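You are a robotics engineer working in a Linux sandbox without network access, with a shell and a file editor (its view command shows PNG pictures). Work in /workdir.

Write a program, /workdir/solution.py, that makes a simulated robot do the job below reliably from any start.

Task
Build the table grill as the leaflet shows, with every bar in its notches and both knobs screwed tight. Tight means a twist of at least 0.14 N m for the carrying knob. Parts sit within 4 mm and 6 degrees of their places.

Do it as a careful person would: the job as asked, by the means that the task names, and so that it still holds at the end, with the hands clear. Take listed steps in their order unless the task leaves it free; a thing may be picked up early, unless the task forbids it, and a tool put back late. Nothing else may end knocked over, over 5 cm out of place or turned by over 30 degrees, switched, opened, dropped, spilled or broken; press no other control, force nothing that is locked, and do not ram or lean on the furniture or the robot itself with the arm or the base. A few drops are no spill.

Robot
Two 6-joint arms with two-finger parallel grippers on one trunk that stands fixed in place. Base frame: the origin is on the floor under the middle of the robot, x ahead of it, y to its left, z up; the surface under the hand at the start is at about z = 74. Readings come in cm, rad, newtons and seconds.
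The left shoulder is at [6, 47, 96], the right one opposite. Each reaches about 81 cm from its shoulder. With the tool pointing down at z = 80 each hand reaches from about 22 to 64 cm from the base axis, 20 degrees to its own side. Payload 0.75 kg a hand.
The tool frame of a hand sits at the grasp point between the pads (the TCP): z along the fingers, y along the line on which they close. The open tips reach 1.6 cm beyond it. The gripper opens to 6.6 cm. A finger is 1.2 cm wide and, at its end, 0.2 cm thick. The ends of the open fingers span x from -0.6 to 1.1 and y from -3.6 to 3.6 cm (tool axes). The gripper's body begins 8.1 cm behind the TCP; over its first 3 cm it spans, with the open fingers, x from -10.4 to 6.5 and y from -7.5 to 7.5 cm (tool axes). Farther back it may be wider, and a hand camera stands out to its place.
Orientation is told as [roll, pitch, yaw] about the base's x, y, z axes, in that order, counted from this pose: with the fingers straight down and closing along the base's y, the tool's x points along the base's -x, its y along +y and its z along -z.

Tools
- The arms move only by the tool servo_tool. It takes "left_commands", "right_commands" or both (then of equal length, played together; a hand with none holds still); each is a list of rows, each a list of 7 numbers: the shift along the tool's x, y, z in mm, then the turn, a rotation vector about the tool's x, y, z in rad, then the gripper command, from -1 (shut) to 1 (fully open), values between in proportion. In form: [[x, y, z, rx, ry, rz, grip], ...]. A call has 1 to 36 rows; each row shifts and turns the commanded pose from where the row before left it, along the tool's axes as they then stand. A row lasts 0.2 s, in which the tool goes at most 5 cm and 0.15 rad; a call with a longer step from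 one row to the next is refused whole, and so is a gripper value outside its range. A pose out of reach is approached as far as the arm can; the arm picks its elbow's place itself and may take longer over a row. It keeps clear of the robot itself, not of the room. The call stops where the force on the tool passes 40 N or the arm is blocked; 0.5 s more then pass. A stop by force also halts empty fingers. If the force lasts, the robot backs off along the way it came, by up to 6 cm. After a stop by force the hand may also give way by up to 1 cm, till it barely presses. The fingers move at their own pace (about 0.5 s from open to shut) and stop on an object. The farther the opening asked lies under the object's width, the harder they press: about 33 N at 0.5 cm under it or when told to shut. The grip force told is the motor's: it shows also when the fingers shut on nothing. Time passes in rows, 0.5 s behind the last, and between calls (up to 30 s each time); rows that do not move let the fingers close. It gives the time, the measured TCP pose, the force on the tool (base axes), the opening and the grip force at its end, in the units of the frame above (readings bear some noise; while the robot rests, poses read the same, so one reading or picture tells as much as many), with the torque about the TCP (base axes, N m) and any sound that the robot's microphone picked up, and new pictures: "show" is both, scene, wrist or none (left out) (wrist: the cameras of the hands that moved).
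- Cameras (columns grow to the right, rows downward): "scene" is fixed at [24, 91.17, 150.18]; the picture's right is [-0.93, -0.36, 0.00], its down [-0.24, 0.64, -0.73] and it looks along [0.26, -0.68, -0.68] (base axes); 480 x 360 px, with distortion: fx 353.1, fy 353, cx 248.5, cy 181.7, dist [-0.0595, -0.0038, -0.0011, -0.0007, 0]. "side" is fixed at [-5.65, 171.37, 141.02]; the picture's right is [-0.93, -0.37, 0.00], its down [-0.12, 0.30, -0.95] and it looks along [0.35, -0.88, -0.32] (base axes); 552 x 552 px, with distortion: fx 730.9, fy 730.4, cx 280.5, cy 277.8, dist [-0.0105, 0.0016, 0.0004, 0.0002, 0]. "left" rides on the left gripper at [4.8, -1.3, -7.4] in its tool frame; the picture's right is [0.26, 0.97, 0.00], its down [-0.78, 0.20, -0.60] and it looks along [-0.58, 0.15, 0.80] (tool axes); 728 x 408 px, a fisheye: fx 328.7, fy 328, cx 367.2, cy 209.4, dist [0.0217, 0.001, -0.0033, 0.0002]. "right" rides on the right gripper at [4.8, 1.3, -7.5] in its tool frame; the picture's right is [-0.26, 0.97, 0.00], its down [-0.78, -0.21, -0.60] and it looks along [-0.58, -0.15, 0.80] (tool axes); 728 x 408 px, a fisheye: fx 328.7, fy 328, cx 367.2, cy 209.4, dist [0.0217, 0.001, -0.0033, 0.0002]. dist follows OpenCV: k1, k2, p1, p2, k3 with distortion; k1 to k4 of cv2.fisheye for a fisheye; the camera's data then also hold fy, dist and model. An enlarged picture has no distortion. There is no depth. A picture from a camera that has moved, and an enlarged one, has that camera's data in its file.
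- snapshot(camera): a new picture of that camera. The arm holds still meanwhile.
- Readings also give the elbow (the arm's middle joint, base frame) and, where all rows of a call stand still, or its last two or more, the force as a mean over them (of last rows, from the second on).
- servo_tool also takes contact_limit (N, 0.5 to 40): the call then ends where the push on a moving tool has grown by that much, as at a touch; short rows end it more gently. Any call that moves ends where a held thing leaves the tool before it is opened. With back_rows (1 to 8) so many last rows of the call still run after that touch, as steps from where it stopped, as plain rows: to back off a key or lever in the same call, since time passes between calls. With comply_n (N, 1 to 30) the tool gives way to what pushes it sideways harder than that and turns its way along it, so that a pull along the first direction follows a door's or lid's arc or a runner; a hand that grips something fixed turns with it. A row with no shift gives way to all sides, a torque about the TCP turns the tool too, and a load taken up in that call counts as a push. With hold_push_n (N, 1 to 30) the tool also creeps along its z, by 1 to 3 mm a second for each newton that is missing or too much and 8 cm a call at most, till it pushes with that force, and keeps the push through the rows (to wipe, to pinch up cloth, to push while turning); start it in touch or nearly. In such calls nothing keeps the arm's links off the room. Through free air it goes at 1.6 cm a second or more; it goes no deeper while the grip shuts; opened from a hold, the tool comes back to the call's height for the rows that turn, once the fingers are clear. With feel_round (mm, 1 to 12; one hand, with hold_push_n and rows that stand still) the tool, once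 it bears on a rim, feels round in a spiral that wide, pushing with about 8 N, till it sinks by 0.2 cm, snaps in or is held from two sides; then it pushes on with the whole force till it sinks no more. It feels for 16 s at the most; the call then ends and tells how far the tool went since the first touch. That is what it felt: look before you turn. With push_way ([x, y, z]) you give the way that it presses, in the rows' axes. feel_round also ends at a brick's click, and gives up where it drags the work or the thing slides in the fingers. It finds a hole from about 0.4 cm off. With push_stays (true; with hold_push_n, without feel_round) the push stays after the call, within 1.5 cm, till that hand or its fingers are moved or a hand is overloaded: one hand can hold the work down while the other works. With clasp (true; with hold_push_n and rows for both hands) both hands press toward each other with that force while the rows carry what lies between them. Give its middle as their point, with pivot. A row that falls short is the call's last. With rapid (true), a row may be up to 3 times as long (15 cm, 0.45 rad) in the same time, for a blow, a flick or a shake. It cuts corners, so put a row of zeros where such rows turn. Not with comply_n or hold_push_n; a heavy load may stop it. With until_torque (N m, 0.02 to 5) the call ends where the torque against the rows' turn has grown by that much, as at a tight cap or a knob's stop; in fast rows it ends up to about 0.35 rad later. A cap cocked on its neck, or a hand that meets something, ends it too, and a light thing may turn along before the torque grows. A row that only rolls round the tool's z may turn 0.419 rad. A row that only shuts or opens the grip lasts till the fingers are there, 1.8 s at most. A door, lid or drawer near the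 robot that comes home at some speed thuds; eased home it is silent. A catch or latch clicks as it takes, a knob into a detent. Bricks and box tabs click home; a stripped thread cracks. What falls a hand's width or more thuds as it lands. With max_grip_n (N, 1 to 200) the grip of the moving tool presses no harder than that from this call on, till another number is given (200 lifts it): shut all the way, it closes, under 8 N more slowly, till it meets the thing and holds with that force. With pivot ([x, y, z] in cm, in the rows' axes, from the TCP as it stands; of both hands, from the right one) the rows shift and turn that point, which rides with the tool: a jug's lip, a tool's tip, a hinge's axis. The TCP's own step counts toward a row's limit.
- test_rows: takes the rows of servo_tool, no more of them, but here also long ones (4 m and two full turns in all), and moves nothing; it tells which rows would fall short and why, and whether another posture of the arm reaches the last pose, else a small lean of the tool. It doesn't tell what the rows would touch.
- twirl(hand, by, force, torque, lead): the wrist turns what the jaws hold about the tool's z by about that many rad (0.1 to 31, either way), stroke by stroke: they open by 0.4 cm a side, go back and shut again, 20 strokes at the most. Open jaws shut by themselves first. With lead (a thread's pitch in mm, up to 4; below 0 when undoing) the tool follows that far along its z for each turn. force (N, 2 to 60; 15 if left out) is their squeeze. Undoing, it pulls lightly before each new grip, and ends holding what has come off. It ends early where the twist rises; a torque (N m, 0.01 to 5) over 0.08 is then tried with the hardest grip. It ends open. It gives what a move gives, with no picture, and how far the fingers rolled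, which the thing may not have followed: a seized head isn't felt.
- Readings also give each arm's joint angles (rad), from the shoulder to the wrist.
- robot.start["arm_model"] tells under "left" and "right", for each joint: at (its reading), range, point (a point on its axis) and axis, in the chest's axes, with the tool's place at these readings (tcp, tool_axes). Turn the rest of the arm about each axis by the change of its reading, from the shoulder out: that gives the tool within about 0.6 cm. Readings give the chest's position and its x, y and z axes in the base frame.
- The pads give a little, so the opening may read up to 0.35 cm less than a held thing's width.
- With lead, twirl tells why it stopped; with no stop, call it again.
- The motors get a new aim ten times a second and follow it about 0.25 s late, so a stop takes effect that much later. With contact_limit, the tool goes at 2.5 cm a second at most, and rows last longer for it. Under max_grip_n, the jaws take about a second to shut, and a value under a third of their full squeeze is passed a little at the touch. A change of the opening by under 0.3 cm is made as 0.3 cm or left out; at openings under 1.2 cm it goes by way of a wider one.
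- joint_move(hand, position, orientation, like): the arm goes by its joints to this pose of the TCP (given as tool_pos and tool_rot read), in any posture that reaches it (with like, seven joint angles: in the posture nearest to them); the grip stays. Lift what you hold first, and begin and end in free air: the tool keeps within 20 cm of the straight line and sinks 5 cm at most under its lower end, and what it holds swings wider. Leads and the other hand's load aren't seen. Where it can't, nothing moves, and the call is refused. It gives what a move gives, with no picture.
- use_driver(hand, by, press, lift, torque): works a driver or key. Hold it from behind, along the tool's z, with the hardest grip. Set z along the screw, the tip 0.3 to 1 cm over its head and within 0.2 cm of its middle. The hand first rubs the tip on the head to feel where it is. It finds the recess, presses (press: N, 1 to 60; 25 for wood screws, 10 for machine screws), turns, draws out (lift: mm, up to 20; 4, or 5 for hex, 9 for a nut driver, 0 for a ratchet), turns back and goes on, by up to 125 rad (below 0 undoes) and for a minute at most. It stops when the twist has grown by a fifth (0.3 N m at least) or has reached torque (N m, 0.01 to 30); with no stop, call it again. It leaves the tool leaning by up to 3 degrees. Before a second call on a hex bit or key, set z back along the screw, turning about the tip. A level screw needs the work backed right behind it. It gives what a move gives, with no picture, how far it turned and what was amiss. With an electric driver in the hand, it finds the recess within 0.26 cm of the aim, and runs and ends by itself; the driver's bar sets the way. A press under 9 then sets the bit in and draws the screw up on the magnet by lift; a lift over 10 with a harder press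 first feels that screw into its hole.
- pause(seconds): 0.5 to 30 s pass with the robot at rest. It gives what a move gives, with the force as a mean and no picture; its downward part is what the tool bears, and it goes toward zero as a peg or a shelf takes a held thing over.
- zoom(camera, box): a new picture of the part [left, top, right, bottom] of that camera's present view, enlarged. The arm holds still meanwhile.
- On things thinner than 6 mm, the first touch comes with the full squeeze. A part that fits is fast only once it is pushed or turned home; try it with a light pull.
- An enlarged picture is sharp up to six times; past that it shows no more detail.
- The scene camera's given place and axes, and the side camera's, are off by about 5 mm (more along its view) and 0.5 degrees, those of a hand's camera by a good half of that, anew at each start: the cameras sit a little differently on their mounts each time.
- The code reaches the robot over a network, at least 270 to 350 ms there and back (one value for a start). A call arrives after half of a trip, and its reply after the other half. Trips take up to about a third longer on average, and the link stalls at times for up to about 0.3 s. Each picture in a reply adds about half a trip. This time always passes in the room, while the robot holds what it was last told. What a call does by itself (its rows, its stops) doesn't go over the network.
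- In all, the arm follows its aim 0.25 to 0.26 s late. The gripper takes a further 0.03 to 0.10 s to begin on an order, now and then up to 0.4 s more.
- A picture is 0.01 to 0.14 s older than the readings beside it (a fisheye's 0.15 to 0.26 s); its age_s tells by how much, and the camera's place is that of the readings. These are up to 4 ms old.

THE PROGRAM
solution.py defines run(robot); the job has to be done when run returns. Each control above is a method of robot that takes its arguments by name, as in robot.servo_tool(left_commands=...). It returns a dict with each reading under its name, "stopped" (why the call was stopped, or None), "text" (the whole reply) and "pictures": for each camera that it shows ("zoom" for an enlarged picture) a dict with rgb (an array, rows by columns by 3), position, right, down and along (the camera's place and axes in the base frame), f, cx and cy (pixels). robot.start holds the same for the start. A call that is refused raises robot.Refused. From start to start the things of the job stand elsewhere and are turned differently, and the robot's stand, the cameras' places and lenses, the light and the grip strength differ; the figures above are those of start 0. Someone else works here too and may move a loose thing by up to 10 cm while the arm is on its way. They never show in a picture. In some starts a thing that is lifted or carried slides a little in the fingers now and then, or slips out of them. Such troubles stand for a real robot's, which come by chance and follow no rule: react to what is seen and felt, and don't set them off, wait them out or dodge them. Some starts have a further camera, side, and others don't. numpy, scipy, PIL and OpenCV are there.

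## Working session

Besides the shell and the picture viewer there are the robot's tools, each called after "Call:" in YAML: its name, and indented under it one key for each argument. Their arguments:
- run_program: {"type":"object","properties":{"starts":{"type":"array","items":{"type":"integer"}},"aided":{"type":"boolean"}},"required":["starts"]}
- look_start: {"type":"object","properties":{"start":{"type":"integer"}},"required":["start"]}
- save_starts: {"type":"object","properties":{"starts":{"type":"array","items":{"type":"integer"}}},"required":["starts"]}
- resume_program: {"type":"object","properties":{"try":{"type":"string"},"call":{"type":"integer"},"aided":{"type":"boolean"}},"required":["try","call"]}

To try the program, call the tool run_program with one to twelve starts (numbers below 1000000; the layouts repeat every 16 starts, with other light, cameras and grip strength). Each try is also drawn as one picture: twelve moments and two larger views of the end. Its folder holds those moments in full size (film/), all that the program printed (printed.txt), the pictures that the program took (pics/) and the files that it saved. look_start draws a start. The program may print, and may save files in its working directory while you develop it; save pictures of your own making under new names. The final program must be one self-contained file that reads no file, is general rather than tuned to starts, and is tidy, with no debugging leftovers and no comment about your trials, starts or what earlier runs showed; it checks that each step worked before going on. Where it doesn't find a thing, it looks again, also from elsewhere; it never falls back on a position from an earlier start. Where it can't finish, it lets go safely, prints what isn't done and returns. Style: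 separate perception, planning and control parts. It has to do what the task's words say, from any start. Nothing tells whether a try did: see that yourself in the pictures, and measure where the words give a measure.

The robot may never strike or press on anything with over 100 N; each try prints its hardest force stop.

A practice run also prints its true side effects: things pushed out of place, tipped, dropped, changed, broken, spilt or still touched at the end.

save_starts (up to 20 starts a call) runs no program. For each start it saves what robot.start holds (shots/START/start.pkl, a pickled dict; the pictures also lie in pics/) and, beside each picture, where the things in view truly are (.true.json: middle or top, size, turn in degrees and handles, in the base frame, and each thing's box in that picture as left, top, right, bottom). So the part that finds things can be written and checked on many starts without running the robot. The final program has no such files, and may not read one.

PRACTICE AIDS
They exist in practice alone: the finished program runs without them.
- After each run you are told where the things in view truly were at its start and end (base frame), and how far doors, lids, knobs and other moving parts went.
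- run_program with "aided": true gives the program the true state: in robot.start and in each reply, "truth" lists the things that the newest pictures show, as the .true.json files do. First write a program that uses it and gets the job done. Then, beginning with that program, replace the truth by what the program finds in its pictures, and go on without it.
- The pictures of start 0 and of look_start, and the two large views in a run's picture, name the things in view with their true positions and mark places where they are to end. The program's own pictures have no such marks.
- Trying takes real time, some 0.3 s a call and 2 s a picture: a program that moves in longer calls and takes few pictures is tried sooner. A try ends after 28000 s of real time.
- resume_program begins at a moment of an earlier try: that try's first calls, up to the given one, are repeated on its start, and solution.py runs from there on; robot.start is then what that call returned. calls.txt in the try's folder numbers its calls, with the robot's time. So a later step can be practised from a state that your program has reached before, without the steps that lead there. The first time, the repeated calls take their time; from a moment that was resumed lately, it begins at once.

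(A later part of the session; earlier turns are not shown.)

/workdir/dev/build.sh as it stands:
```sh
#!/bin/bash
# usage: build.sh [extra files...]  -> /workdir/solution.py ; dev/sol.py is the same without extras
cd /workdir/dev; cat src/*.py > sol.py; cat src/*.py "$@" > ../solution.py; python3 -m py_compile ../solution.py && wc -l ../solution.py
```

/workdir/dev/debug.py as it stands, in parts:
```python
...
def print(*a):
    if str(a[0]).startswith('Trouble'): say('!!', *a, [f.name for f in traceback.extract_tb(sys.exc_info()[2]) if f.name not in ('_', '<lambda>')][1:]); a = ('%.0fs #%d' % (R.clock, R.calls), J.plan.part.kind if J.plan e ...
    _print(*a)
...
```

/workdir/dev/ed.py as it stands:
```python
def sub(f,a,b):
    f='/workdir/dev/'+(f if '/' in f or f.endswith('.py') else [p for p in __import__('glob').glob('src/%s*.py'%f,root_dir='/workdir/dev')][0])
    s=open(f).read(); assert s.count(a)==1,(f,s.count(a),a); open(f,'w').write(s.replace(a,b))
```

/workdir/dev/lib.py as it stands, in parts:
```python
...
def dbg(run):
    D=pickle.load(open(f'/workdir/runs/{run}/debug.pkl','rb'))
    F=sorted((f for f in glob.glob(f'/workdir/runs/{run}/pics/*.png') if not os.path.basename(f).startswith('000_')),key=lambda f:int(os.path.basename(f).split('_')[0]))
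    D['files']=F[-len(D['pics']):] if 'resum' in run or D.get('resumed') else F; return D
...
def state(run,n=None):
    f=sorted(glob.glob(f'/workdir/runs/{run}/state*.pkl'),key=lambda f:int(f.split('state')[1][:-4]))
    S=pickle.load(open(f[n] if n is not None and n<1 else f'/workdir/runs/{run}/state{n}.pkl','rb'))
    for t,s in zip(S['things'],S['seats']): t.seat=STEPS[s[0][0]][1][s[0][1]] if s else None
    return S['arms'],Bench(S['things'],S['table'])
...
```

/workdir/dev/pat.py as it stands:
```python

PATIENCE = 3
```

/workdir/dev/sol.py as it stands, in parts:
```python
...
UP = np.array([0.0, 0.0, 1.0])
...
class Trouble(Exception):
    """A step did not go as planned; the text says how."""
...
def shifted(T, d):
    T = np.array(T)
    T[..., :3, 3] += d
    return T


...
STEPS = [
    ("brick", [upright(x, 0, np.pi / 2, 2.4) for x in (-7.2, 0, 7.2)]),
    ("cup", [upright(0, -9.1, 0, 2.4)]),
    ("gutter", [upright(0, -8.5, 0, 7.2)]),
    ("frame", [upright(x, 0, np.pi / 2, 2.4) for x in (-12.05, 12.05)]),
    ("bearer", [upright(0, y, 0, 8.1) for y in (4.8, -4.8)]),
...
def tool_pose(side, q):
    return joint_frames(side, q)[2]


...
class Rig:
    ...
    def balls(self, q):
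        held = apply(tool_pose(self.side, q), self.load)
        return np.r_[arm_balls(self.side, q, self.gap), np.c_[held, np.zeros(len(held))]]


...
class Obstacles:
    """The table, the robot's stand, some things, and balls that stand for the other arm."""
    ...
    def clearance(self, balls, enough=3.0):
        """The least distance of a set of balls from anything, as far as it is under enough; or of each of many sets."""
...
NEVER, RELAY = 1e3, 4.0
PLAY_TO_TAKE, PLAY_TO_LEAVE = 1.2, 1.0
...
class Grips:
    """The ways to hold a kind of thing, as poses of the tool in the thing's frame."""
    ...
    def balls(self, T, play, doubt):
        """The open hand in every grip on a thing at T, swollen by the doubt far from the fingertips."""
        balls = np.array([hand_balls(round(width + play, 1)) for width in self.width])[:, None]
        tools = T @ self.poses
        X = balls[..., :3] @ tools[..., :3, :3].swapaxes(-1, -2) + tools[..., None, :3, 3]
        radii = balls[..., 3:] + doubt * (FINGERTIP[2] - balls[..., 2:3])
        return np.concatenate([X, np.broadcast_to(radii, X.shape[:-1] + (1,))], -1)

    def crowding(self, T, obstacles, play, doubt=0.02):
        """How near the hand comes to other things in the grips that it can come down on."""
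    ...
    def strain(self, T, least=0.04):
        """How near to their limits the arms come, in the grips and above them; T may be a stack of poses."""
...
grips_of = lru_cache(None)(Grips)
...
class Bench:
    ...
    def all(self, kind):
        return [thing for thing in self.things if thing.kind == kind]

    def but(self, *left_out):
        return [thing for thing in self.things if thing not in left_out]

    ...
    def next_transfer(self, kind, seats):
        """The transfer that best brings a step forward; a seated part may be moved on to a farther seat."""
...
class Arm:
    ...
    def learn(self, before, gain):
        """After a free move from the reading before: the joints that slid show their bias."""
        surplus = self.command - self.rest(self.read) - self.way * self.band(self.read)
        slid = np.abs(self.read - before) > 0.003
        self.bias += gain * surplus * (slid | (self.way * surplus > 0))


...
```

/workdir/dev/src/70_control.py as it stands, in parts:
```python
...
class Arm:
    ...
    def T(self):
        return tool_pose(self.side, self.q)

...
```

```bash
cd /workdir/dev; cat src/60_plan.py src/50_paths.py
```

```text
# ======================================================================================
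# Planning: grips.  Costs are arrays over [arm, grip, symmetry of the thing].
# ======================================================================================

SIDES = list(SHOULDERS)
NEVER, RELAY = 1e3, 4.0
PLAY_TO_TAKE, PLAY_TO_LEAVE = 1.2, 1.0


def flank(z):
    """The frame of a handle that the hand comes at from the side, at this height of the part."""
    return pose(about(0, -np.pi / 2), (0, 0, z))


# Where things are pinched: the width between the pads, a frame whose y lies across them and whose
# z points to the hand, and the spots (along x, along z) for the fingertips; on a knob the spot is
# for the middle of the pads.  The firebox is held by its walls.  Handles that do not face upward
# serve for parts that have fallen over.
HANDLES = {
    "firebox": [(1.5, upright(s * 11.85, 0, np.pi / 2, 0), [(0, 3.3), (2.2, 3.3), (4.2, 3.3)]) for s in (-1, 1)] + [
        (1.92, upright(0, 7.66, 0, 0), [(0, 3.3), (4.0, 3.3), (8.0, 3.3)]), (0.3, upright(0, -6.85, 0, 0), [(3.6, 3.3), (9.0, 3.3)])],
    "brick": [(5.2, UPRIGHT, [(0, 1.3), (1.5, 1.3), (3.0, 1.3)]), (2.6, flank(1.3), [(3.5, 1.2)])],
    "cup": [(3.2, UPRIGHT, [(0, 1.7)])],
    "gutter": [(2.2, UPRIGHT, [(0, 0.7), (2.0, 0.7), (4.0, 0.7), (8.0, 0.7)]), (1.7, flank(0.85), [(9.7, -0.4)]),
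               (2.2, pose(about(0, np.pi)), [(3.0, -1.0), (6.0, -1.0)])],
    "frame": [(0.4, UPRIGHT, [(2.1, 6.0), (3.6, 5.7), (5.8, 5.7)])],
    "bearer": [(0.4, UPRIGHT, [(0, 1.6), (3.6, 0.8), (7.2, 0.8)]), (2.4, flank(1.2), [(0, 0.0), (3.6, 0.0), (7.2, 0.0)])],
    "bar": [(1.8, UPRIGHT, [(0, 0.9), (2.0, 0.9), (3.5, 0.9), (6.3, 0.9)]), (1.9, flank(0.95), [(5.43, -0.2)]),
            (1.8, pose(about(0, np.pi)), [(3.5, -1.55)]), (1.4, pose(about(0, np.pi)), [(5.43, -0.7)])],
    "back plate": [(0.26, UPRIGHT, [(0, 9.2), (3.0, 9.2), (6.0, 9.2)])],
    "knob": [(3.0, UPRIGHT, [(0, 2.6)])],
}
# How far from its middle a thing is readily held; heavy plates swing in the fingers.
LEVER = {"firebox": np.inf, "frame": 2.5, "back plate": 4.0}


class Grips:
    """The ways to hold a kind of thing, as poses of the tool in the thing's frame."""

    def __init__(self, kind):
        order = 1 if kind == "firebox" else 16 if kind in ROUND else 2
        rows = []
        for (width, frame, spots), tilt, flip in itertools.product(HANDLES[kind], np.radians(np.arange(-60, 61, 10)), (0, np.pi)):
            R, facing = about(1, tilt) @ FINGERS_DOWN @ about(2, flip), frame[:3, 2]
            point = FINGERTIP * (0.6 * tilt if kind == "knob" else 1)
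            if tilt >= 0 or kind == "firebox" or abs(facing[1]) > 0.5:
                for along, height in {(s * along, height) for along, height in spots for s in (-1, 1)}:
                    rows.append((frame @ pose(R, (along, 0, height) - R @ point), facing, width, tilt, along))
        poses, facing, self.width, tilt, along = map(np.array, zip(*rows))
        self.kind, self.vertical, self.from_above = kind, tilt == 0, facing[:, 2] > 0.5
        self.turns = np.array([pose(about(2, k * 2 * np.pi / order)) for k in range(order)])
        self.poses = self.turns @ poses[:, None]
        self.cost = 0.5 * (tilt / 0.6) ** 2 + (along / LEVER.get(kind, 5.0)) ** 2
        aloft = upright(60, 0, z=2 * TABLE)
        self.cost[Obstacles([Thing(kind, aloft)]).clearance(self.balls(aloft, 0.1, 0.0))[:, 0] < 0] = NEVER
        self.cost[[self.snags(*row) for row in zip(poses, facing, self.width)]] = NEVER
        # As a last resort the hand leans sideways, and the part turns with it as the fingers shut.
        self.leans = [(25 * abs(angle), turned(UPRIGHT, shape_of(kind).centre, about(0, angle)))
                      for angle in ((0, -0.22, 0.22, -0.44, 0.44) if kind in LONG else (0,))]

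    def snags(self, T, facing, width):
        """Whether the fingers would catch on the thing itself, on their way down or as they shut."""
        points = shape_of(self.kind).points
        above = np.concatenate([points - lift * facing for lift in np.arange(0.0, 4.0, 0.7)])
        return any(fingers(round(width + play, 1)).distance(apply(inv(T), X)).min() < 0 for play, X in ((0.1, points), (0.6, above)))

    def balls(self, T, play, doubt):
        """The open hand in every grip on a thing at T, swollen by the doubt far from the fingertips."""
        balls = np.array([hand_balls(round(width + play, 1)) for width in self.width])[:, None]
        tools = T @ self.poses
        X = balls[..., :3] @ tools[..., :3, :3].swapaxes(-1, -2) + tools[..., None, :3, 3]
        radii = balls[..., 3:] + doubt * (FINGERTIP[2] - balls[..., 2:3])
        return np.concatenate([X, np.broadcast_to(radii, X.shape[:-1] + (1,))], -1)

    def crowding(self, T, obstacles, play, doubt=0.02):
        """How near the hand comes to other things in the grips that it can come down on."""
        balls = self.balls(T, play, doubt)
        room, level = np.zeros(balls.shape[:2]), np.abs(T[2] @ self.poses[..., 1, None])[..., 0] < 0.5
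        level &= (T[2] @ self.poses[..., 2, None])[..., 0] < -0.4
        if level.any():
            room[level] = obstacles.clearance(balls[level], 1.2)
        return np.where(room > 0.1, 0.15 / np.maximum(room, 0.1), NEVER)

    def strain(self, T, least=0.04):
        """How near to their limits the arms come, in the grips and above them; T may be a stack of poses."""
        if len(T) > 200:
            return np.concatenate([self.strain(half, least) for half in np.array_split(T, 2)])
        tools = T[..., None, None, :, :] @ self.poses
        room = np.stack([np.minimum(*(joint_room(joints_for(side, shifted(tools, lift * UP))) for lift in (0, 4.5)))
                         for side in SIDES], -3)
        return np.where(room > least, 0.15 / np.maximum(room, least), NEVER)

    def to_take(self, T, obstacles):
        """The last axis of these costs runs through the symmetries once for each lean."""
        return np.concatenate([extra + self.cost[:, None] + self.strain(T @ lean) + self.crowding(T @ lean, obstacles, PLAY_TO_TAKE)
                               for extra, lean in self.leans], -1)

    def to_seat(self, costs):
        """A knob may be set on at a slant, but one of the arms has to turn it with the tool along its axis."""
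        if self.kind == "knob":
            return costs + 2.0 * ~self.vertical[:, None] + costs[..., self.vertical, :].min((-1, -2, -3), keepdims=True)
        return costs


grips_of = lru_cache(None)(Grips)


# ======================================================================================
# Planning: which part goes where
# ======================================================================================

# Where a part may be held out to the other hand.
MEETINGS = np.array([upright(x, y, yaw, z) @ pose(about(0, roll)) for x, y, z, yaw, roll in itertools.product(
    (27, 35, 43), (-9, 0, 9), (96, 104), np.arange(12) * np.pi / 6, np.arange(-2, 3) * np.pi / 4)])


@dataclass
class Transfer:
    """One arm takes a part in a grip and brings it, turned by a symmetry, to a goal.

    The goal is a seat, a spot on the table, or a place in the air where an onward transfer begins.
    """
    part: Thing
    side: str
    row: int
    grip: np.ndarray
    lean: np.ndarray
    origin: np.ndarray
    goal: np.ndarray
    turn: np.ndarray
    seat: np.ndarray = None
    onward: "Transfer" = None
    setbacks: int = 0

    @property
    def width(self):
        return grips_of(self.part.kind).width[self.row]


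def transfer(part, take, leave, goal, seat=None):
    """The best transfer for the given costs of taking and of leaving."""
    grips = grips_of(part.kind)
    arm, row = np.unravel_index((take.min(-1) + leave.min(-1)).argmin(), take.shape[:2])
    (lean, first), last = divmod(take[arm, row].argmin(), len(grips.turns)), leave[arm, row].argmin()
    turn = grips.turns[last] @ inv(grips.turns[first])
    lean = grips.leans[lean][1]
    return Transfer(part, SIDES[arm], row, grips.poses[row, first], lean, part.T @ lean, goal, turn, seat)


def cheapest(costs, count):
    """The indices of the lowest of the costs that can be met."""
    return [index for index in zip(*np.unravel_index(np.argsort(costs, axis=None)[:count], costs.shape)) if costs[index] < NEVER]


def only(costs, *index):
    """Costs of the same shape that allow nothing but one choice."""
    choice = np.full(costs.shape, np.inf)
    choice[index] = 0
    return choice


def pair_costs(kind, takes, leaves):
    """For [part, seat]: the cost of one transfer, and the cost when a part may also be handed on."""
    takes, leaves = np.min(takes, -1), np.min(leaves, -1)
    direct = (takes[:, None] + leaves[None]).min((-1, -2))
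    relayed = RELAY * (4 if kind in PLATES else 1) + takes.min((-1, -2))[:, None] + leaves.min((-1, -2))[None]
    return direct, np.minimum(direct, relayed)


def meetings(grips, take, leave):
    """Yields, best first: a pose in which to hold a part out, the arm and row that hold it, and the other's costs of taking it."""
    strain, aloft, options = grips.strain(MEETINGS, 0.2), upright(60, 0, z=2 * TABLE), []
    hands = grips.balls(aloft, PLAY_TO_TAKE, 0.0) + [0, 0, 0, 1.5]
    for arm, row in cheapest(take.min(-1), 50):
        symmetry = take[arm, row].argmin() % len(grips.turns)
        beside = grips.cost[:, None] + grips.crowding(aloft, Obstacles([], hands[row, symmetry]), PLAY_TO_TAKE)
        costs = take[arm, row].min() + strain[:, arm, row, symmetry] + (
            (strain[:, 1 - arm] + beside).min(-1) + leave[1 - arm].min(-1)).min(-1)
        options += [(costs[n], n, arm, row, beside) for n, in cheapest(costs, 10)]
    for _, n, arm, row, beside in sorted(options, key=lambda option: option[0]):
        yield MEETINGS[n], (arm, row), strain[n] + beside + only(leave, 1 - arm)


def cells(X):
    return np.rint((np.asarray(X)[..., :2] - (MAP_X[0], MAP_Y[0])) / CELL).astype("i4")


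def distance_map(things):
    """For each cell of the table, how far it lies from the nearest of these things."""
    free = np.ones((len(MAP_X), len(MAP_Y)), "u1")
    for thing in things:
        cv2.fillConvexPoly(free, cv2.convexHull(cells(apply(thing.T, thing.shape.corners))[:, ::-1].copy()), 0)
    return ndimage.distance_transform_edt(free) * CELL


def room_on(distances, kind, T, below=99.0):
    """The least value of a map under a thing, or under its lowest part; T may be a stack of poses."""
    points = shape_of(kind).points
    points = points[points[:, 2] < below]
    points = points[::1 + len(points) // 150]
    i, j = np.moveaxis(cells(points @ T[..., :3, :3].swapaxes(-1, -2) + T[..., None, :3, 3]), -1, 0)
    return distances[np.clip(i, 0, len(MAP_X) - 1), np.clip(j, 0, len(MAP_Y) - 1)].min(-1)


class Bench:
    """What is known of the table and of the things on it, and the plans that follow from it."""

    def __init__(self, things, table):
        self.things, self.table = things, table

    @property
    def firebox(self):
        return self.all("firebox")[0]

    def all(self, kind):
        return [thing for thing in self.things if thing.kind == kind]

    def but(self, *left_out):
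        return [thing for thing in self.things if thing not in left_out]

    def occupant(self, seat):
        return next((thing for thing in self.things if thing.seat is seat), None)

    def loose(self, kind):
        return [thing for thing in self.all(kind) if thing.seat is None]

    def vacant(self, kind):
        """The numbers of the seats that still wait for this kind of part."""
        return [n for n, seat in enumerate(dict(STEPS)[kind]) if not self.occupant(seat)]

    def slack_knobs(self):
        return [knob for knob in self.all("knob") if knob.seat is not None and not knob.tight]

    def progress(self):
        return sum((thing.seat is not None) + thing.tight for thing in self.things)

    def undone(self):
        """What is still to be done, in words."""
        return ([f"{len(self.vacant(kind))} x {kind} not in place" for kind, _ in STEPS if self.vacant(kind)]
                + ["a knob not tight" for _ in self.slack_knobs()])

    def move(self, thing, T):
        """Puts a thing, with all that it carries, at a new pose."""
        change = T @ inv(thing.T)
        for other in self.things:
            if other is thing or other.carrier is thing:
                other.T = change @ other.T

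    def taking(self, part):
        return grips_of(part.kind).to_take(part.T, Obstacles(self.but(part)))

    def grip_to_turn(self, knob):
        """The arm that best turns a seated knob, and its grip."""
        costs = self.taking(knob) + NEVER * ~grips_of("knob").vertical[:, None]
        if costs.min() >= NEVER:
            raise Trouble("no arm can turn a knob")
        plan = transfer(knob, costs, costs, knob.T)
        return plan.side, plan.grip, plan.width

    def next_transfer(self, kind, seats):
        """The transfer that best brings a step forward; a seated part may be moved on to a farther seat."""
        grips, parts = grips_of(kind), self.all(kind)
        if not self.loose(kind):
            raise Trouble(f"a {kind} is missing")
        takes = [self.taking(part) for part in parts]
        goals = [self.firebox.T @ seat for seat in seats]
        leaves = [grips.to_seat(grips.strain(goal) + grips.crowding(goal, Obstacles(self.but(self.occupant(seat))), PLAY_TO_LEAVE))
                  for goal, seat in zip(goals, seats)]
        direct, costs = pair_costs(kind, takes, leaves)
        stays = np.array([[part.seat is seat for seat in seats] for part in parts])
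        pairs = [(i, j) for i, j in zip(*linear_sum_assignment(np.where(stays, -1.0, costs))) if not self.occupant(seats[j])]
        for i, j in sorted(pairs, key=lambda pair: (direct[pair] >= NEVER, -leaves[pair[1]].min())):
            if direct[i, j] < NEVER:
                return transfer(parts[i], takes[i], leaves[j], goals[j], seats[j])
            plan = None if kind in PLATES else self.to_spot(parts[i], takes[i], leaves[j])
            if plan is None and kind not in ROUND:
                plan = self.hand_to_hand(parts[i], takes[i], leaves[j], seats[j])
            if plan:
                return plan
        raise Trouble(f"no arm can bring a {kind} to its place")

    def hand_to_hand(self, part, take, leave, seat):
        """One arm holds the part out and the other takes it on: to its seat, or else upright to a spot."""
        grips, obstacles = grips_of(part.kind), Obstacles(self.but(part))
        onward = np.minimum(leave, RELAY + leave.min()) if part.kind in LONG else leave
        for T, (arm, row), again in meetings(grips, take, onward):
            first = replace(transfer(part, take, only(leave, arm, row), T), turn=UPRIGHT)
            second = transfer(part, again, onward, self.firebox.T @ seat, seat)
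            balls = [arm_balls(plan.side, joints_for(plan.side, T @ plan.grip), plan.width + PLAY_TO_TAKE) for plan in (first, second)]
            if obstacles.clearance(np.concatenate(balls)) > 2.5 and ball_gaps(*balls).min() > 2.0:
                spot = self.to_spot(part, again + only(again, 1 - arm, second.row), leave)
                if spot:
                    first.onward = replace(second if leave[1 - arm, second.row].min() < NEVER else spot, origin=spot.goal @ spot.turn)
                    return first
        return None

    def to_spot(self, part, take, onward=None, ghosts=()):
        """A transfer to a free spot of the table, from which the part can go on at the given costs."""
        grips, things = grips_of(part.kind), self.but(part) + list(ghosts)
        yaws = [0.0] if part.kind in ROUND else np.arange(6) * np.pi / 6
        spots = np.array([upright(*spot) for spot in itertools.product(range(22, 62, 2), range(-50, 51, 2), yaws)])
        room = room_on(np.minimum(self.table, distance_map(things)), part.kind, spots)
        spots, room = spots[room > 2.0], room[room > 2.0]
        obstacles = Obstacles(things)
        onward = grips.cost[:, None] + (np.zeros(take.shape) if onward is None else onward)

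        def both_ways(leave, again):
            return (take.min(-1) + leave.min(-1)).min((-1, -2)) + (again.min(-1) + onward.min(-1)).min((-1, -2))

        strain = grips.strain(spots, 0.1) + NEVER * ~grips.from_above[:, None]
        rough = both_ways(strain, strain) + 2 / np.minimum(room, 5) + 0.01 * np.linalg.norm(spots[:, :3, 3] - part.middle, axis=1)
        best, plan = NEVER, None
        for n in np.argsort(rough)[:60]:
            if rough[n] < best:
                leave = strain[n] + grips.crowding(spots[n], obstacles, PLAY_TO_TAKE)
                cost = rough[n] + both_ways(leave, leave) - both_ways(strain[n], strain[n])
                if cost < best:
                    best, plan = cost, transfer(part, take, leave, spots[n])
        return plan


# ======================================================================================
# Planning: clearance, ways through free air, and viewpoints
# ======================================================================================

@dataclass
class Rig:
    """An arm as an obstacle: its opening, and points of what it holds in the tool's frame."""
    side: str
    gap: float = WIDE_OPEN
    load: np.ndarray = field(default_factory=lambda: np.zeros((0, 3)))

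    def balls(self, q):
        held = apply(tool_pose(self.side, q), self.load)
        return np.r_[arm_balls(self.side, q, self.gap), np.c_[held, np.zeros(len(held))]]


def ball_gaps(balls, others):
    """How far each of the balls lies from the nearest of the others."""
    return (cdist(balls[:, :3], others[:, :3]) - others[:, 3]).min(1) - balls[:, 3]


class Obstacles:
    """The table, the robot's stand, some things, and balls that stand for the other arm."""

    def __init__(self, things, balls=()):
        self.bodies = [(thing.shape, inv(thing.T), thing.middle) for thing in things] + [(STAND, UPRIGHT, STAND.centre)]
        self.balls = np.reshape(balls, (-1, 4))

    def clearance(self, balls, enough=3.0):
        """The least distance of a set of balls from anything, as far as it is under enough; or of each of many sets."""
        X, radii = balls[..., :3].reshape(-1, 3), balls[..., 3].ravel()
        gaps = np.minimum(enough, X[:, 2] - radii - TABLE)
        low, high = X.min(0) - radii.max() - enough, X.max(0) + radii.max() + enough
        for body, back, centre in self.bodies:
            if (centre + body.radius > low).all() and (centre - body.radius < high).all():
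                local = X @ back[:3, :3].T + back[:3, 3]
                near = np.flatnonzero(np.maximum(body.low - local, local - body.high).max(1) - radii < gaps)
                if len(near):
                    gaps[near] = np.minimum(gaps[near], body.distance(local[near]) - radii[near])
        if len(self.balls):
            gaps = np.minimum(gaps, ball_gaps(balls.reshape(-1, 4), self.balls) - 1.0)
        return gaps.reshape(balls.shape[:-1]).min(-1)


def straight(side, A, B, step=1.0):
    """The postures along the straight way of the tool from A to B."""
    turn = rotvec(A[:3, :3].T @ B[:3, :3])
    n = 1 + int(max(np.linalg.norm(B[:3, 3] - A[:3, 3]), 20 * np.linalg.norm(turn)) / step)
    return [joints_for(side, pose(A[:3, :3] @ rot(t * turn), A[:3, 3] + t * (B[:3, 3] - A[:3, 3])))
            for t in np.linspace(0, 1, n + 1)]


def sweep(a, b):
    """About how far the hand goes between two postures."""
    return float(np.linalg.norm((b - a) * [55, 55, 45, 20, 22, 12]))


def way_length(way):
    return sum(sweep(a, b) for a, b in zip(way, way[1:]))


def route(rig, start, goal, obstacles, margin=2.0):
    """A list of postures from start to goal that keeps clear of the obstacles, or None."""
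    @lru_cache(None)
    def room(*q):
        return obstacles.clearance(rig.balls(np.array(q)), margin + 0.2)

    def free(a, b, widening=0.15):
        """A way may begin and end nearer to things than the margin, if it soon gets clear of them."""
        length = sweep(a, b)
        return all(room(*(a + t * (b - a))) >= min(margin, room(*a) - 0.15 + widening * t * length,
                                                   room(*b) - 0.15 + widening * (1 - t) * length)
                   for t in sorted(np.linspace(0, 1, 3 + int(length / 2))[1:-1], key=lambda t: abs(t - 0.5)))

    def raised(q):
        """The posture itself, and the ones above it that a free way leads to."""
        T, ways = tool_pose(rig.side, q), [[q]]
        inward = unit((SHOULDERS[rig.side] - T[:3, 3]) * [1, 1, 0])
        for height in (4, 9, 15, 22):
            for back in (0, 3, 7):
                above = joints_for(rig.side, shifted(T, height * UP + back * inward))
                if joint_room(above) > 0 and room(*above) > min(margin, room(*q)) - 0.15 and free(ways[-1][-1], above, 0):
                    ways.append(ways[-1] + [above])
                    break
        return ways

    if room(*goal) < -0.6:
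        return None
    if free(start, goal):
        return [start, goal]
    pairs = sorted(itertools.product(raised(start), raised(goal)), key=lambda pair: len(pair[0]) + len(pair[1]))
    for up, down in pairs[1:]:
        if free(up[-1], down[-1]):
            return up + down[::-1]
    rng, detours = np.random.default_rng(0), []
    for spread in np.linspace(0.2, 0.8, 600):
        up, down = pairs[rng.integers(len(pairs))]
        via = (up[-1] + down[-1]) / 2 + spread * rng.normal([0, -0.5, 0, 0, 0, 0], [1, 1, 1, 1, 1, 2])
        if joint_room(via) > 0.05:
            detours.append((up, via, down))
    for up, via, down in sorted(detours, key=lambda detour: way_length([*detour[0], detour[1], *detour[2][::-1]])):
        if room(*via) > margin and free(up[-1], via) and free(via, down[-1]):
            return up + [via] + down[::-1]
    return None


def filled(way):
    """A way of postures with more of them in between."""
    return [a + t * (b - a) for a, b in zip(way, way[1:]) for t in np.linspace(0, 1, 12)]


def aimed(side, mount, eye, target, rolls=24):
    """The postures in which the camera is at the eye and sees the target between the open fingers."""
    ray = mount[:3, :3] @ unit([0.03 if side == "right" else -0.03, 0.1, 1.0])
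    sight = unit(np.subtract(target, eye))
    R = rot(unit(np.cross(ray, sight)) * math.acos(np.clip(ray @ sight, -1, 1)))
    turns = [rot(sight * roll) @ R for roll in np.arange(rolls) * 2 * np.pi / rolls]
    postures = [joints_for(side, pose(R, eye - R @ mount[:3, 3])) for R in turns]
    return [q for q in postures if joint_room(q) > 0.08]


def bearing(azimuth, elevation):
    return np.array([math.cos(azimuth) * math.cos(elevation), math.sin(azimuth) * math.cos(elevation), math.sin(elevation)])
```

```bash
cd /workdir/dev; export OMP_NUM_THREADS=1; cat > t7.py <<'E'
from lib import *
import glob,os
E=[]
for d in sorted(glob.glob('/workdir/runs/03[245]_*')+glob.glob('/workdir/runs/02[456]_*')):
    run=os.path.basename(d)
    try: D=dbg(run)
    except Exception as e: print(run,e); continue
    for m in D['moves']:
        if m['free']:
            e=(tool_pose(m['side'],m['q'])-tool_pose(m['side'],m['goal']))[:3,3]
            E.append((run,m['call'],m['held'],e,tool_pose(m['side'],m['goal'])[:3,3],float(np.abs(m['read']-m['before']).max())))
Z=np.array([e[3] for e in E]); print(len(Z)); print(np.percentile(Z[:,2],[0.01,0.1,1,50,99,99.9,99.99])); print(np.percentile(np.linalg.norm(Z[:,:2],axis=1),[50,99,99.9,99.99]))
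for e in E:
    if e[3][2]>0.8 or np.linalg.norm(e[3][:2])>1.0: print(e)
E
python3 t7.py | tail -80
```

```text
('024_start64', 328, None, array([-0.07,  0.02,  0.93]), array([ 50.71, -12.32,  93.47]), 0.6352505921037043)
('024_start64', 672, 'back plate', array([0.11, 0.04, 0.81]), array([47.16, -0.14, 91.08]), 0.05164018945394466)
('024_start64', 705, None, array([0.3 , 0.05, 0.87]), array([47.06, -0.12, 91.03]), 0.09700223963118204)
('025_start66', 405, None, array([-0.  ,  0.31,  0.89]), array([24.87, 14.47, 87.14]), 0.06082157625869078)
('025_start68', 534, 'bar', array([0.63, 0.03, 0.81]), array([35.18, -5.58, 88.66]), 4.3288500558123175)
('025_start69', 386, None, array([0.15, 0.2 , 1.  ]), array([31.2 , 11.01, 87.11]), 0.07727764357304223)
('025_start70', 355, None, array([0.05, 0.29, 0.98]), array([33.68, 11.51, 87.53]), 0.07863957293524937)
('025_start71', 333, None, array([0.06, 0.33, 1.13]), array([28.42, 13.34, 87.46]), 0.06720655679834286)
('025_start71', 1029, None, array([-1.36, -0.18,  0.6 ]), array([22.77, -0.36, 99.37]), 1.280102363466359)
('025_start76', 240, None, array([ 0.02, -0.69,  1.4 ]), array([ 30.65, -11.64,  79.41]), 0.0356906522670839)
('025_start76', 242, None, array([-0.11, -0.63,  1.32]), array([ 30.65, -11.64,  79.41]), 0.027704890801088844)
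('026_start76', 230, 'brick', array([ 1.76, 21.57,  1.7 ]), array([37.77, -2.02, 81.64]), 0.5722679965246192)
('026_start76', 414, None, array([0.11, 0.09, 0.84]), array([34.92,  9.99, 87.75]), 0.07407356543617727)
('026_start78', 143, None, array([ 0.27, -0.33,  0.87]), array([37.22, -5.58, 82.89]), 0.10553417161162182)
('026_start78', 352, None, array([0.03, 0.28, 0.95]), array([31.86, 13.32, 87.01]), 0.06960707613926842)
('026_start78', 560, 'bar', array([ 0.08, -0.59,  1.35]), array([35.99, -4.08, 88.41]), 0.08382332226414613)
('026_start79', 161, 'brick', array([ 1.15,  0.91, -0.25]), array([41.22, -5.51, 81.55]), 1.79099693588176)
('026_start79', 197, 'brick', array([1.21, 0.16, 0.36]), array([26.98, -8.31, 81.96]), 1.3507962618598865)
('026_start80', 123, None, array([ 0.22, -0.25,  0.94]), array([35.62, -6.11, 82.62]), 0.06728173974437524)
('026_start80', 408, 'frame', array([-0.  ,  0.19,  0.82]), array([30.11, 12.38, 86.09]), 0.00883168033318471)
('026_start80', 438, 'frame', array([-0.91,  0.72,  0.84]), array([30.19, 12.28, 87.18]), 0.11539763991133634)
('026_start80', 439, 'frame', array([-1.2 ,  1.02,  0.95]), array([30.44, 11.91, 87.03]), 0.0027086246029044414)
('026_start80', 440, 'frame', array([-0.97,  0.73,  1.79]), array([30.19, 12.28, 86.28]), 0.0060373004774392225)
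('026_start80', 443, 'frame', array([-1.08,  1.55,  1.8 ]), array([30.41, 11.89, 86.77]), 0.03393196966287637)
('026_start80', 444, 'frame', array([-0.82,  1.22,  2.67]), array([30.14, 12.23, 85.92]), 0.003557927779393122)
('026_start80', 445, 'frame', array([-0.96,  2.37,  2.14]), array([30.41, 11.89, 86.77]), 0.04082680198116595)
('026_start80', 446, 'frame', array([-0.71,  2.05,  3.03]), array([30.14, 12.23, 85.92]), 0.003050206303503167)
('026_start80', 449, 'frame', array([-16.92,  27.6 ,   7.61]), array([ 49.11, -12.07,  85.56]), 0.3484994821687617)
('026_start80', 452, 'frame', array([-15.21,  22.86,   0.11]), array([ 49.11, -12.07,  85.56]), 0.37322888921759395)
('026_start80', 456, 'frame', array([-0.5 ,  1.24,  7.14]), array([ 49.11, -12.07,  85.56]), 0.9545650503912241)
('026_start80', 460, 'frame', array([-0.29,  1.92,  7.08]), array([ 49.11, -12.07,  85.56]), 0.11992541896085251)
('026_start82', 516, 'bar', array([17.86, 15.74, -0.67]), array([33.54, -5.29, 88.79]), 0.25735994712485594)
('026_start82', 1068, None, array([-1.02,  0.31,  0.59]), array([22.64,  1.27, 99.35]), 1.3353163365594916)
('026_start83', 533, 'bar', array([ 0.26, -0.07,  0.8 ]), array([35.08,  8.26, 88.92]), 1.1487633204981145)
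('032_start84', 190, 'brick', array([  4.94, -23.2 ,  11.  ]), array([ 37.36, -11.13,  81.72]), 1.1088006511388588)
('032_start84', 229, None, array([-1.08, -0.11,  0.56]), array([26.4 , -1.69, 99.72]), 1.3137179414527338)
('032_start84', 253, None, array([-0.84, -1.07,  0.35]), array([54.43,  0.98, 84.29]), 2.830176710046811)
('032_start84', 387, 'gutter', array([ 28.24, -44.71,   6.86]), array([30.13, -0.93, 86.53]), 0.3564631743729747)
('032_start84', 412, None, array([ 1.06,  0.06, -0.55]), array([ 30.,  47., 106.]), 1.012932831942408)
('032_start84', 426, None, array([-1.4 ,  0.08,  1.07]), array([26.43, -1.67, 99.72]), 1.3069084455026612)
('032_start84', 452, None, array([-0.81,  0.16,  0.81]), array([ 41.63,   7.38, 113.28]), 0.698374462553269)
('032_start84', 484, None, array([ 0.97,  0.47, -0.67]), array([ 30.,  47., 106.]), 0.8913739508876491)
('032_start84', 486, 'gutter', array([0.5 , 0.19, 1.22]), array([ 48.63, -49.6 ,  77.92]), 0.021533637600803512)
('032_start84', 487, 'gutter', array([1.48, 0.15, 2.51]), array([ 48.18, -49.42,  76.67]), 0.03080790941777589)
('032_start84', 488, 'gutter', array([0.33, 0.04, 1.15]), array([ 48.63, -49.6 ,  77.92]), 0.033771264635792164)
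('032_start84', 489, 'gutter', array([1.23, 0.24, 2.49]), array([ 48.18, -49.42,  76.67]), 0.02163320750639619)
('032_start84', 498, 'gutter', array([0.43, 0.21, 1.22]), array([ 48.63, -49.6 ,  77.92]), 0.025261334592630025)
('032_start84', 499, 'gutter', array([1.49, 0.2 , 2.57]), array([ 48.18, -49.42,  76.67]), 0.03184536403550697)
('032_start84', 500, 'gutter', array([0.46, 0.06, 1.16]), array([ 48.63, -49.6 ,  77.92]), 0.028114842613092716)
('032_start84', 501, 'gutter', array([ 1.06, -0.02,  2.48]), array([ 48.18, -49.42,  76.67]), 0.004919753746764788)
('032_start85', 385, None, array([0.35, 0.23, 1.22]), array([34.79,  9.91, 87.74]), 0.0753321787304213)
('032_start85', 610, 'bar', array([19.26, 21.88, -3.68]), array([35.85, -7.69, 88.86]), 0.2988199723252136)
('032_start85', 698, 'bar', array([ 0.15, -0.13,  1.03]), array([35.08, -7.8 , 87.81]), 0.04142240933748731)
('032_start87', 346, None, array([0.12, 0.3 , 1.11]), array([28.48, 13.39, 87.4 ]), 0.06262261248416623)
('034_start91', 899, None, array([ 0.02, -0.14,  0.95]), array([ 24.46, -13.41,  92.36]), 1.7125266367328877)
('034_start93', 164, 'brick', array([1.24, 6.05, 7.76]), array([ 34.28, -13.  ,  82.13]), 0.3906694296143317)
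('034_start93', 413, 'frame', array([ 5.36, -1.38,  2.52]), array([ 38.53, -17.99,  88.43]), 0.5111568022301578)
('034_start93', 812, 'bar', array([17.95, 16.31, -5.64]), array([36.04, -0.4 , 89.1 ]), 0.14681141115940766)
('034_start93', 817, None, array([-0.42,  0.98, -0.2 ]), array([42.88, 13.69, 98.37]), 3.532060753543678)
('034_start94', 198, None, array([ 0.54, -0.18,  1.19]), array([38.53, -3.75, 83.12]), 0.08163538234403034)
('034_start94', 391, None, array([0.09, 0.46, 1.39]), array([31.76, 14.67, 87.39]), 0.07543030275217055)
('034_start94', 697, 'bar', array([10.34,  5.56,  1.46]), array([33.76, 11.93, 88.98]), 0.6124637108169355)
('034_start96', 110, 'brick', array([ 0.78, -0.19,  0.84]), array([36.71, -5.89, 81.68]), 2.9414822876482543)
('034_start96', 133, None, array([ 0.27, -0.3 ,  1.02]), array([36.82, -5.87, 82.95]), 0.06763476232962407)
('034_start96', 328, None, array([0.07, 0.3 , 0.88]), array([32.43, 13.02, 87.77]), 0.07144270455407509)
('034_start96', 509, 'bar', array([0.5 , 0.06, 0.88]), array([36.91, -3.96, 88.81]), 1.4532287147288643)
('035_start100', 193, 'brick', array([ -0.83, -39.05,   6.17]), array([ 37.11, -11.17,  81.66]), 0.29431884647160445)
('035_start100', 407, None, array([-0.05,  0.1 ,  1.01]), array([ 49.21, -28.82,  93.55]), 2.0858256945455302)
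('035_start100', 518, 'bar', array([0.97, 0.16, 0.87]), array([37.76, -2.27, 88.57]), 0.886362733070998)
('035_start100', 704, None, array([0.1 , 0.11, 1.19]), array([54.16, 49.34, 85.47]), 2.882299131056472)
('035_start102', 400, None, array([-0.01,  0.35,  0.99]), array([33.98, 11.74, 87.57]), 0.07154439496995524)
('035_start102', 479, 'bar', array([15.97, 23.22, -3.24]), array([38.4 ,  1.9 , 88.94]), 0.24299362773305788)
('035_start102', 483, None, array([-0.37, -0.23,  1.63]), array([43.16, 20.37, 99.91]), 0.729592844714342)
('035_start102', 486, None, array([-0.17, -0.22,  0.83]), array([ 45.64,  29.43, 103.42]), 1.7236800385676432)
('035_start102', 693, None, array([ 0.24, -0.14,  0.96]), array([57.33, 32.57, 87.22]), 1.0189607745549412)
('035_start103', 358, None, array([0.26, 0.25, 1.14]), array([28.4 , 13.36, 87.61]), 0.06867544745412113)
('035_start103', 1001, None, array([-1.32,  0.28,  0.47]), array([22.58, -0.33, 99.52]), 1.2788539986212646)
('035_start105', 124, None, array([-0.01,  0.74,  2.38]), array([38.7 , -6.38, 81.2 ]), 0.11806632941240935)
('035_start105', 125, None, array([0.  , 1.  , 2.76]), array([39.04, -6.25, 80.85]), 0.030410609760040952)
('035_start99', 332, None, array([-0.07,  0.34,  1.17]), array([35.1 , 11.47, 87.65]), 0.07700645183402244)
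```

```bash
cd /workdir/dev; export OMP_NUM_THREADS=1; cat lib.py | head -60; cat > t8.py <<'E'
from lib import *
arms,b=state('035_start105',120)
cup=b.all('cup')[0]
p=b.next_transfer('cup',dict(STEPS)['cup'])
print(p.side,p.row,cup.T[:3,3], (cup.T@p.grip)[:3])
ob=Obstacles(b.but(cup))
g=grips_of('cup')
B=g.balls(cup.T,PLAY_TO_TAKE,0.02)
k=[np.allclose(g.poses[p.row,i],p.grip) for i in range(16)].index(True)
for up in (0,1,2,3,4,5,6,7): print(up, ob.clearance(B[p.row]+[0,0,up,0],3).round(1), k)
E
python3 t8.py; sed -n 1,40p ../runs/035_start105/log.txt | cut -c1-220
```

```text
import pickle,numpy as np,cv2,time,glob,os,sys
from sol import *
np.set_printoptions(precision=2,suppress=True,linewidth=200)
def load(run,name='survey.pkl'):
    D=pickle.load(open(f'/workdir/runs/{run}/{name}','rb')); st=D['start']
    cal={s:Arm(s,st).calibration for s in SHOULDERS}; V={}
    for p in D['pics']:
        c=dict(p['pic']); c['rgb']=cv2.imdecode(c['rgb'],1)
        V[p['tag']]=cal[p['side']].place(View(c,p['side'],p['read'],p['gap'],p['balls']))
    return D,cal,V
NAMES={'grill firebox':'firebox','fire brick':'brick','end frame':'frame','notched bearer':'bearer','grill bar':'bar','grease cup':'cup','grease gutter':'gutter'}
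def truth_things(truth):
    out=[]
    for t in truth:
        k=NAMES[t['name']]; yaw=np.radians(t['yaw'])
        if k!='firebox' and t['size'][1]>t['size'][0]+.5: yaw+=np.pi/2
        T=upright(*t['centre'][:2],yaw,t['centre'][2]-t['size'][2]/2 if k in('frame','bearer') else TABLE)
        if k=='firebox': T=T@pose(None,(0,1.26,0))
        out.append(Thing(k,T))
    return out
def layout(s): return truth_things(pickle.load(open('/workdir/dev/layouts.pkl','rb'))[s%16])
def draw(view,things,k=1,gamma=.75,crop=None,tag='',occl=True):
    im=(255*(view.rgb[:,:,::-1]/255.)**gamma).astype('u1'); im=cv2.resize(im,None,fx=k,fy=k,interpolation=cv2.INTER_CUBIC); P=[]
    for i,t in enumerate(things):
        idx=t.shape.visible(apply(inv(t.T),view.eye)); X=apply(t.T,t.shape.points[idx])
        X=X[view.shows(X,[o for o in things if o is not t] if occl else [])]
        px=(view.pixels(X)+.5)*k-.5; P.append(px)
        for p in px: cv2.circle(im,(int(p[0]*16),int(p[1]*16)),10,[(0,0,255),(0,255,255),(255,0,255),(255,255,0)][i%4],-1,cv2.LINE_AA,4)
    if crop is not None and len(P[crop]):
        lo=np.maximum(P[crop].min(0)-30,0).astype(int); hi=(P[crop].max(0)+30).astype(int); im=im[lo[1]:hi[1],lo[0]:hi[0]].copy()
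    cv2.putText(im,tag,(4,16),0,.55,(0,255,255),1); return im
def sheet(ims,cols=2,w=None,out='/workdir/v.png'):
    if w: ims=[cv2.resize(i,None,fx=w/max(i.shape[:2]),fy=w/max(i.shape[:2]),interpolation=cv2.INTER_AREA) for i in ims]
    H=max(i.shape[0] for i in ims); W=max(i.shape[1] for i in ims)
    ims=[np.pad(i,((0,H-i.shape[0]),(0,W-i.shape[1]),(0,0))) for i in ims]
    while len(ims)%cols: ims.append(np.zeros_like(ims[0]))
    cv2.imwrite(out,np.vstack([np.hstack(ims[i:i+cols]) for i in range(0,len(ims),cols)]))
def off(A,B): d=untwist(inv(A)@B); return np.r_[10*d[:3],np.degrees(d[3:])]
def calibrated(run):
    s=int(run.split('start')[1]); D,cal,V=load(run); L=layout(s); fb=[t for t in L if t.kind=='firebox'][0]
    for side in cal: cal[side].measure_mount([v for k,v in V.items() if v.side==side and k[0]=='S'][:4])
    S=[]
    for k,v in V.items():
        cal[v.side].place(v)
        if k[0]=='C' or k in('Sl5','Sr5'):
            S.append((v,fit(shape_of('firebox'),fb.T,np.c_[freedom(.8,.03),freedom(.2,.02,inv(fb.T)@v.T)],[v],tries=3)))
    fb.T=calibrate(cal,S)
    for v in V.values(): cal[v.side].place(v)
    return D,cal,V,L
def ground(v,px,z=TABLE):
    r=v.rays(np.atleast_2d(px).astype(float)); return v.eye+r*((z-v.eye[2])/r[:,2])[:,None]
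RUNS=sorted(os.path.basename(os.path.dirname(p)) for p in glob.glob('/workdir/runs/01[01]_*/survey.pkl'))
def cached(run):
    f=f'/workdir/runs/{run}/cal.pkl'
    if not os.path.exists(f):
        D,cal,V,L=calibrated(run); pickle.dump(({s:(c.measured_mount,c.errors) for s,c in cal.items()},[t.T for t in L if t.kind=='firebox'][0]),open(f,'wb'))
    D,cal,V=load(run); c,T=pickle.load(open(f,'rb')); L=layout(int(run.split('start')[1]))
    for s in cal: cal[s].measured_mount,cal[s].errors=c[s]
    for v in V.values(): cal[v.side].place(v)
    return D,cal,V,L,T
right 4 [39.51 -6.3  74.  ] [[ 0.94  0.08  0.34 38.61]
 [ 0.07 -1.    0.03 -6.37]
 [ 0.34  0.   -0.94 77.02]]
0 [-0.3  0.3  0.3 -0.4 -1.2 -0.5 -0.5 -0.3 -0.6 -0.6 -1.2 -0.5 -0.3 -0.1 -0.4 -0.5] 1
1 [ 0.   0.3  0.1 -0.6 -1.2 -0.6  0.   0.1 -0.2 -0.6 -1.2 -0.1  0.1  0.5 -0.  -0.2] 1
2 [ 0.3  0.1 -0.2 -0.8 -0.6 -0.7  0.6  0.5  0.2 -0.6 -0.8 -0.   0.6  1.   0.5  0.2] 1
3 [ 0.6 -0.1 -0.4 -0.5 -0.7 -0.6  0.9  0.6  0.1 -0.5 -0.5  0.   1.1  1.3  1.3  1.2] 1
4 [ 0.4 -0.2 -0.4 -0.5 -0.4 -0.2  1.2  0.5  0.  -0.4 -0.4  0.1  1.   1.9  2.   1.3] 1
5 [ 0.3 -0.3 -0.2 -0.2  0.3  0.5  1.4  0.5 -0.  -0.4 -0.3  0.2  1.   1.9  1.9  1.2] 1
6 [ 0.3 -0.2 -0.1  0.4  0.7  1.1  1.6  0.7 -0.  -0.3  0.1  0.7  1.2  2.   1.9  1.2] 1
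7 [0.8 0.4 0.4 0.9 1.3 1.8 1.9 1.2 0.5 0.4 0.7 1.1 1.6 2.2 2.1 1.4] 1
 106s #49 survey
 106s #49 == cup right from [32.   -2.03] to spot [ 32. -26.] tilt 10 tip [0.  0.  1.7] lean 0
 149s #52   locate 23 cup 0.81/83 [2.4 -1.0 1.0 | 0.1 -0.0 0.1]
 156s #56   aim [0.6 0.1 1.5] in 1
 161s #58   lower [-0.7  0.1  0.2] [-0.7 -1.3 -2.1]
 162s #59   closed [0.0]
 162s #59 !! Trouble: the fingers missed the cup. ['bring_firebox', 'run_errands', 'carry_out', 'take', 'grasp']
 162s #59 == recover
 234s #96   recovered firebox:1 brick:3 cup:1 gutter:1 frame:2 bearer:2 bar:6 back plate:1 knob:2 rack:1 leaflet:1
 234s #96 == knob left from [ 33.72 -17.44] to spot [44. 40.] tilt 40 tip [-0.28 -0.28  1.76] lean 0
 274s #99   locate 39 knob 0.82/110 [-1.8 -1.4 -2.0 | -0.1 0.0 0.1]
 286s #105   aim [-1.9  0.1  0.6] in 2
 291s #107   lower [ 0.8 -1.6  0.1] [ 0.9 -1.4 -0.2]
 292s #108   closed [2.86]
 316s #115   aim [ 0.5 -0.2  0.8] in 2
 323s #118   lower [-0.6  0.7  0.1] [-1.3  0.2  0.5] [ 2.2 -0.8  5.6]
 327s #120 == cup right from [39.51 -6.3 ] to spot [ 30. -24.] tilt 20 tip [0.  0.  1.7] lean 0
 336s #122   locate 40 cup 0.92/83 [-1.0 -0.2 1.8 | -0.1 0.0 -0.1]
 343s #125 REPLY servo_tool stopped in row 6 (right hand): the force on the tool passed its limit at 40 N (the readings are from after the stop); the commanded pose is now the measured one None
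 343s #125 !! Trouble: the arm was stopped: stopped in row 6 (right hand): the force on the tool passed its limit at 40 N (the readings are from after the stop); the commanded pose is now the measured one. ['bring_firebo
 343s #125 == recover
 420s #163   recovered firebox:1 brick:3 cup:1 gutter:1 frame:2 bearer:2 bar:6 back plate:1 knob:2 rack:1 leaflet:1
 420s #163 == cup right from [39.55 -6.32] to spot [ 30. -28.] tilt 10 tip [-0.  -0.   1.7] lean 0
 453s #165   locate 56 cup 0.81/116 [-0.8 0.5 0.4 | -0.2 -0.0 0.0]
 461s #169   aim [0.2 0.2 0.6] in 1
 465s #171   lower [-0.5  0.3  0.1] [-1.7  0.1 -0.7]
 467s #172   closed [2.99]
 481s #176   aim [1.2 0.4 2.7] in 1
 487s #179   lower [-0.7  0.6  1.4] [-0.1  1.6  1.1] [0.5 1.2 3.7]
 491s #181 == drag [51.52 -3.34] -102 -> [34. -6.] -102
 496s #183   locate 57 firebox 0.61/700 [0.2 -0.8 -1.4 | 0.0 0.3 -0.0]
 504s #187   aim [-0.3 -1.5  0.4] in 1
 508s #189   lower [-0.5  0.6 -2.5] [-0.3  1.3 -2.4]
 516s #192   locate 58 firebox 0.70/700 [0.6 -1.5 0.3 | -0.1 -0.4 0.4]
 524s #196   aim [-0.5 -0.6 -1.9] in 1
 528s #198   lower [-0.2  0.5 -1. ] [-0.2  1.1 -0. ]
 530s #199   closed [1.5, 1.5]
 545s #206   locate 59 firebox 0.64/700 [1.6 2.8 -1.9 | 0.2 0.4 0.4]
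 545s #206   dragged [2.3 2.4 -1.9 | 0.2 0.4 0.1]
 545s #206 == brick left from [30.1 14.9] to seat [-7.2  0. ] tilt 0 tip [0.  0.  1.3] lean 0
```

```bash
cd /workdir/dev; export OMP_NUM_THREADS=1; cp -r src src_bak7; cp sol.py sol_old.py; python3 - <<'E'
from ed import sub
sub('60','''        return np.concatenate([extra + self.cost[:, None] + self.strain(T @ lean) + self.crowding(T @ lean, obstacles, PLAY_TO_TAKE)
                               for extra, lean in self.leans], -1)
''','''        def costs(T):
            beside, above = (self.crowding(shifted(T, lift * UP), obstacles, PLAY_TO_TAKE) for lift in (0, 3.5))
            return self.cost[:, None] + self.strain(T) + beside + 2.5 * (above >= NEVER)

        return np.concatenate([extra + costs(T @ lean) for extra, lean in self.leans], -1)
''')
sub('70','''        for side in paths:
            self.arms[side].learn(before[side], gain)
''','''        for side, path in paths.items():
            if gain and (self.arms[side].T - tool_pose(side, path[-1]))[2, 3] > 2.0:
                raise Trouble(f"something is in the way of the {side} hand")
            self.arms[side].learn(before[side], gain)
''')
E
./build.sh debug.py pat.py; cat > t9.py <<'E'
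from lib import *
import sol, sol_old, re
new=sol.Grips.to_take
def old(self,T,obstacles): return np.concatenate([extra + self.cost[:, None] + self.strain(T @ lean) + self.crowding(T @ lean, obstacles, PLAY_TO_TAKE) for extra, lean in self.leans], -1)
for run in sys.argv[1:]:
    L=open(f'../runs/{run}/log.txt').read()
    n=0
    for c,kind in re.findall(r'#(\d+) == ([a-z ]+?) (?:left|right) from .* to seat',L):
        arms,b=state(run,int(c)); P=[]
        for f in (old,new):
            sol.Grips.to_take=f; t=time.time(); p=b.next_transfer(kind,dict(STEPS)[kind]); P.append((p.side,p.row,tuple(p.grip.round(2).ravel()),b.things.index(p.part))); t=time.time()-t
        n+=1
        if P[0]!=P[1]: print(run,c,kind,P[0][:2],P[1][:2],P[0][3],P[1][3],'%.1fs'%t)
    print(run,n,flush=True)
E
(timeout 500 python3 t9.py 035_start99 035_start100 035_start101 035_start102 035_start103 035_start104 035_start105 035_start106 > a.txt 2>&1 &  timeout 500 python3 t9.py 034_start91 034_start92 034_start93 034_start94 034_start95 034_start96 034_start97 034_start98 > b.txt 2>&1; wait); cat a.txt b.txt
```

```text
2729 ../solution.py
035_start99 19
035_start100 21
035_start101 21
035_start102 22
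035_start103 18
035_start104 18
035_start105 20
035_start106 18
034_start91 19
034_start92 21
034_start93 24
034_start94 20
034_start95 19
034_start96 20
034_start97 18
034_start98 19
```

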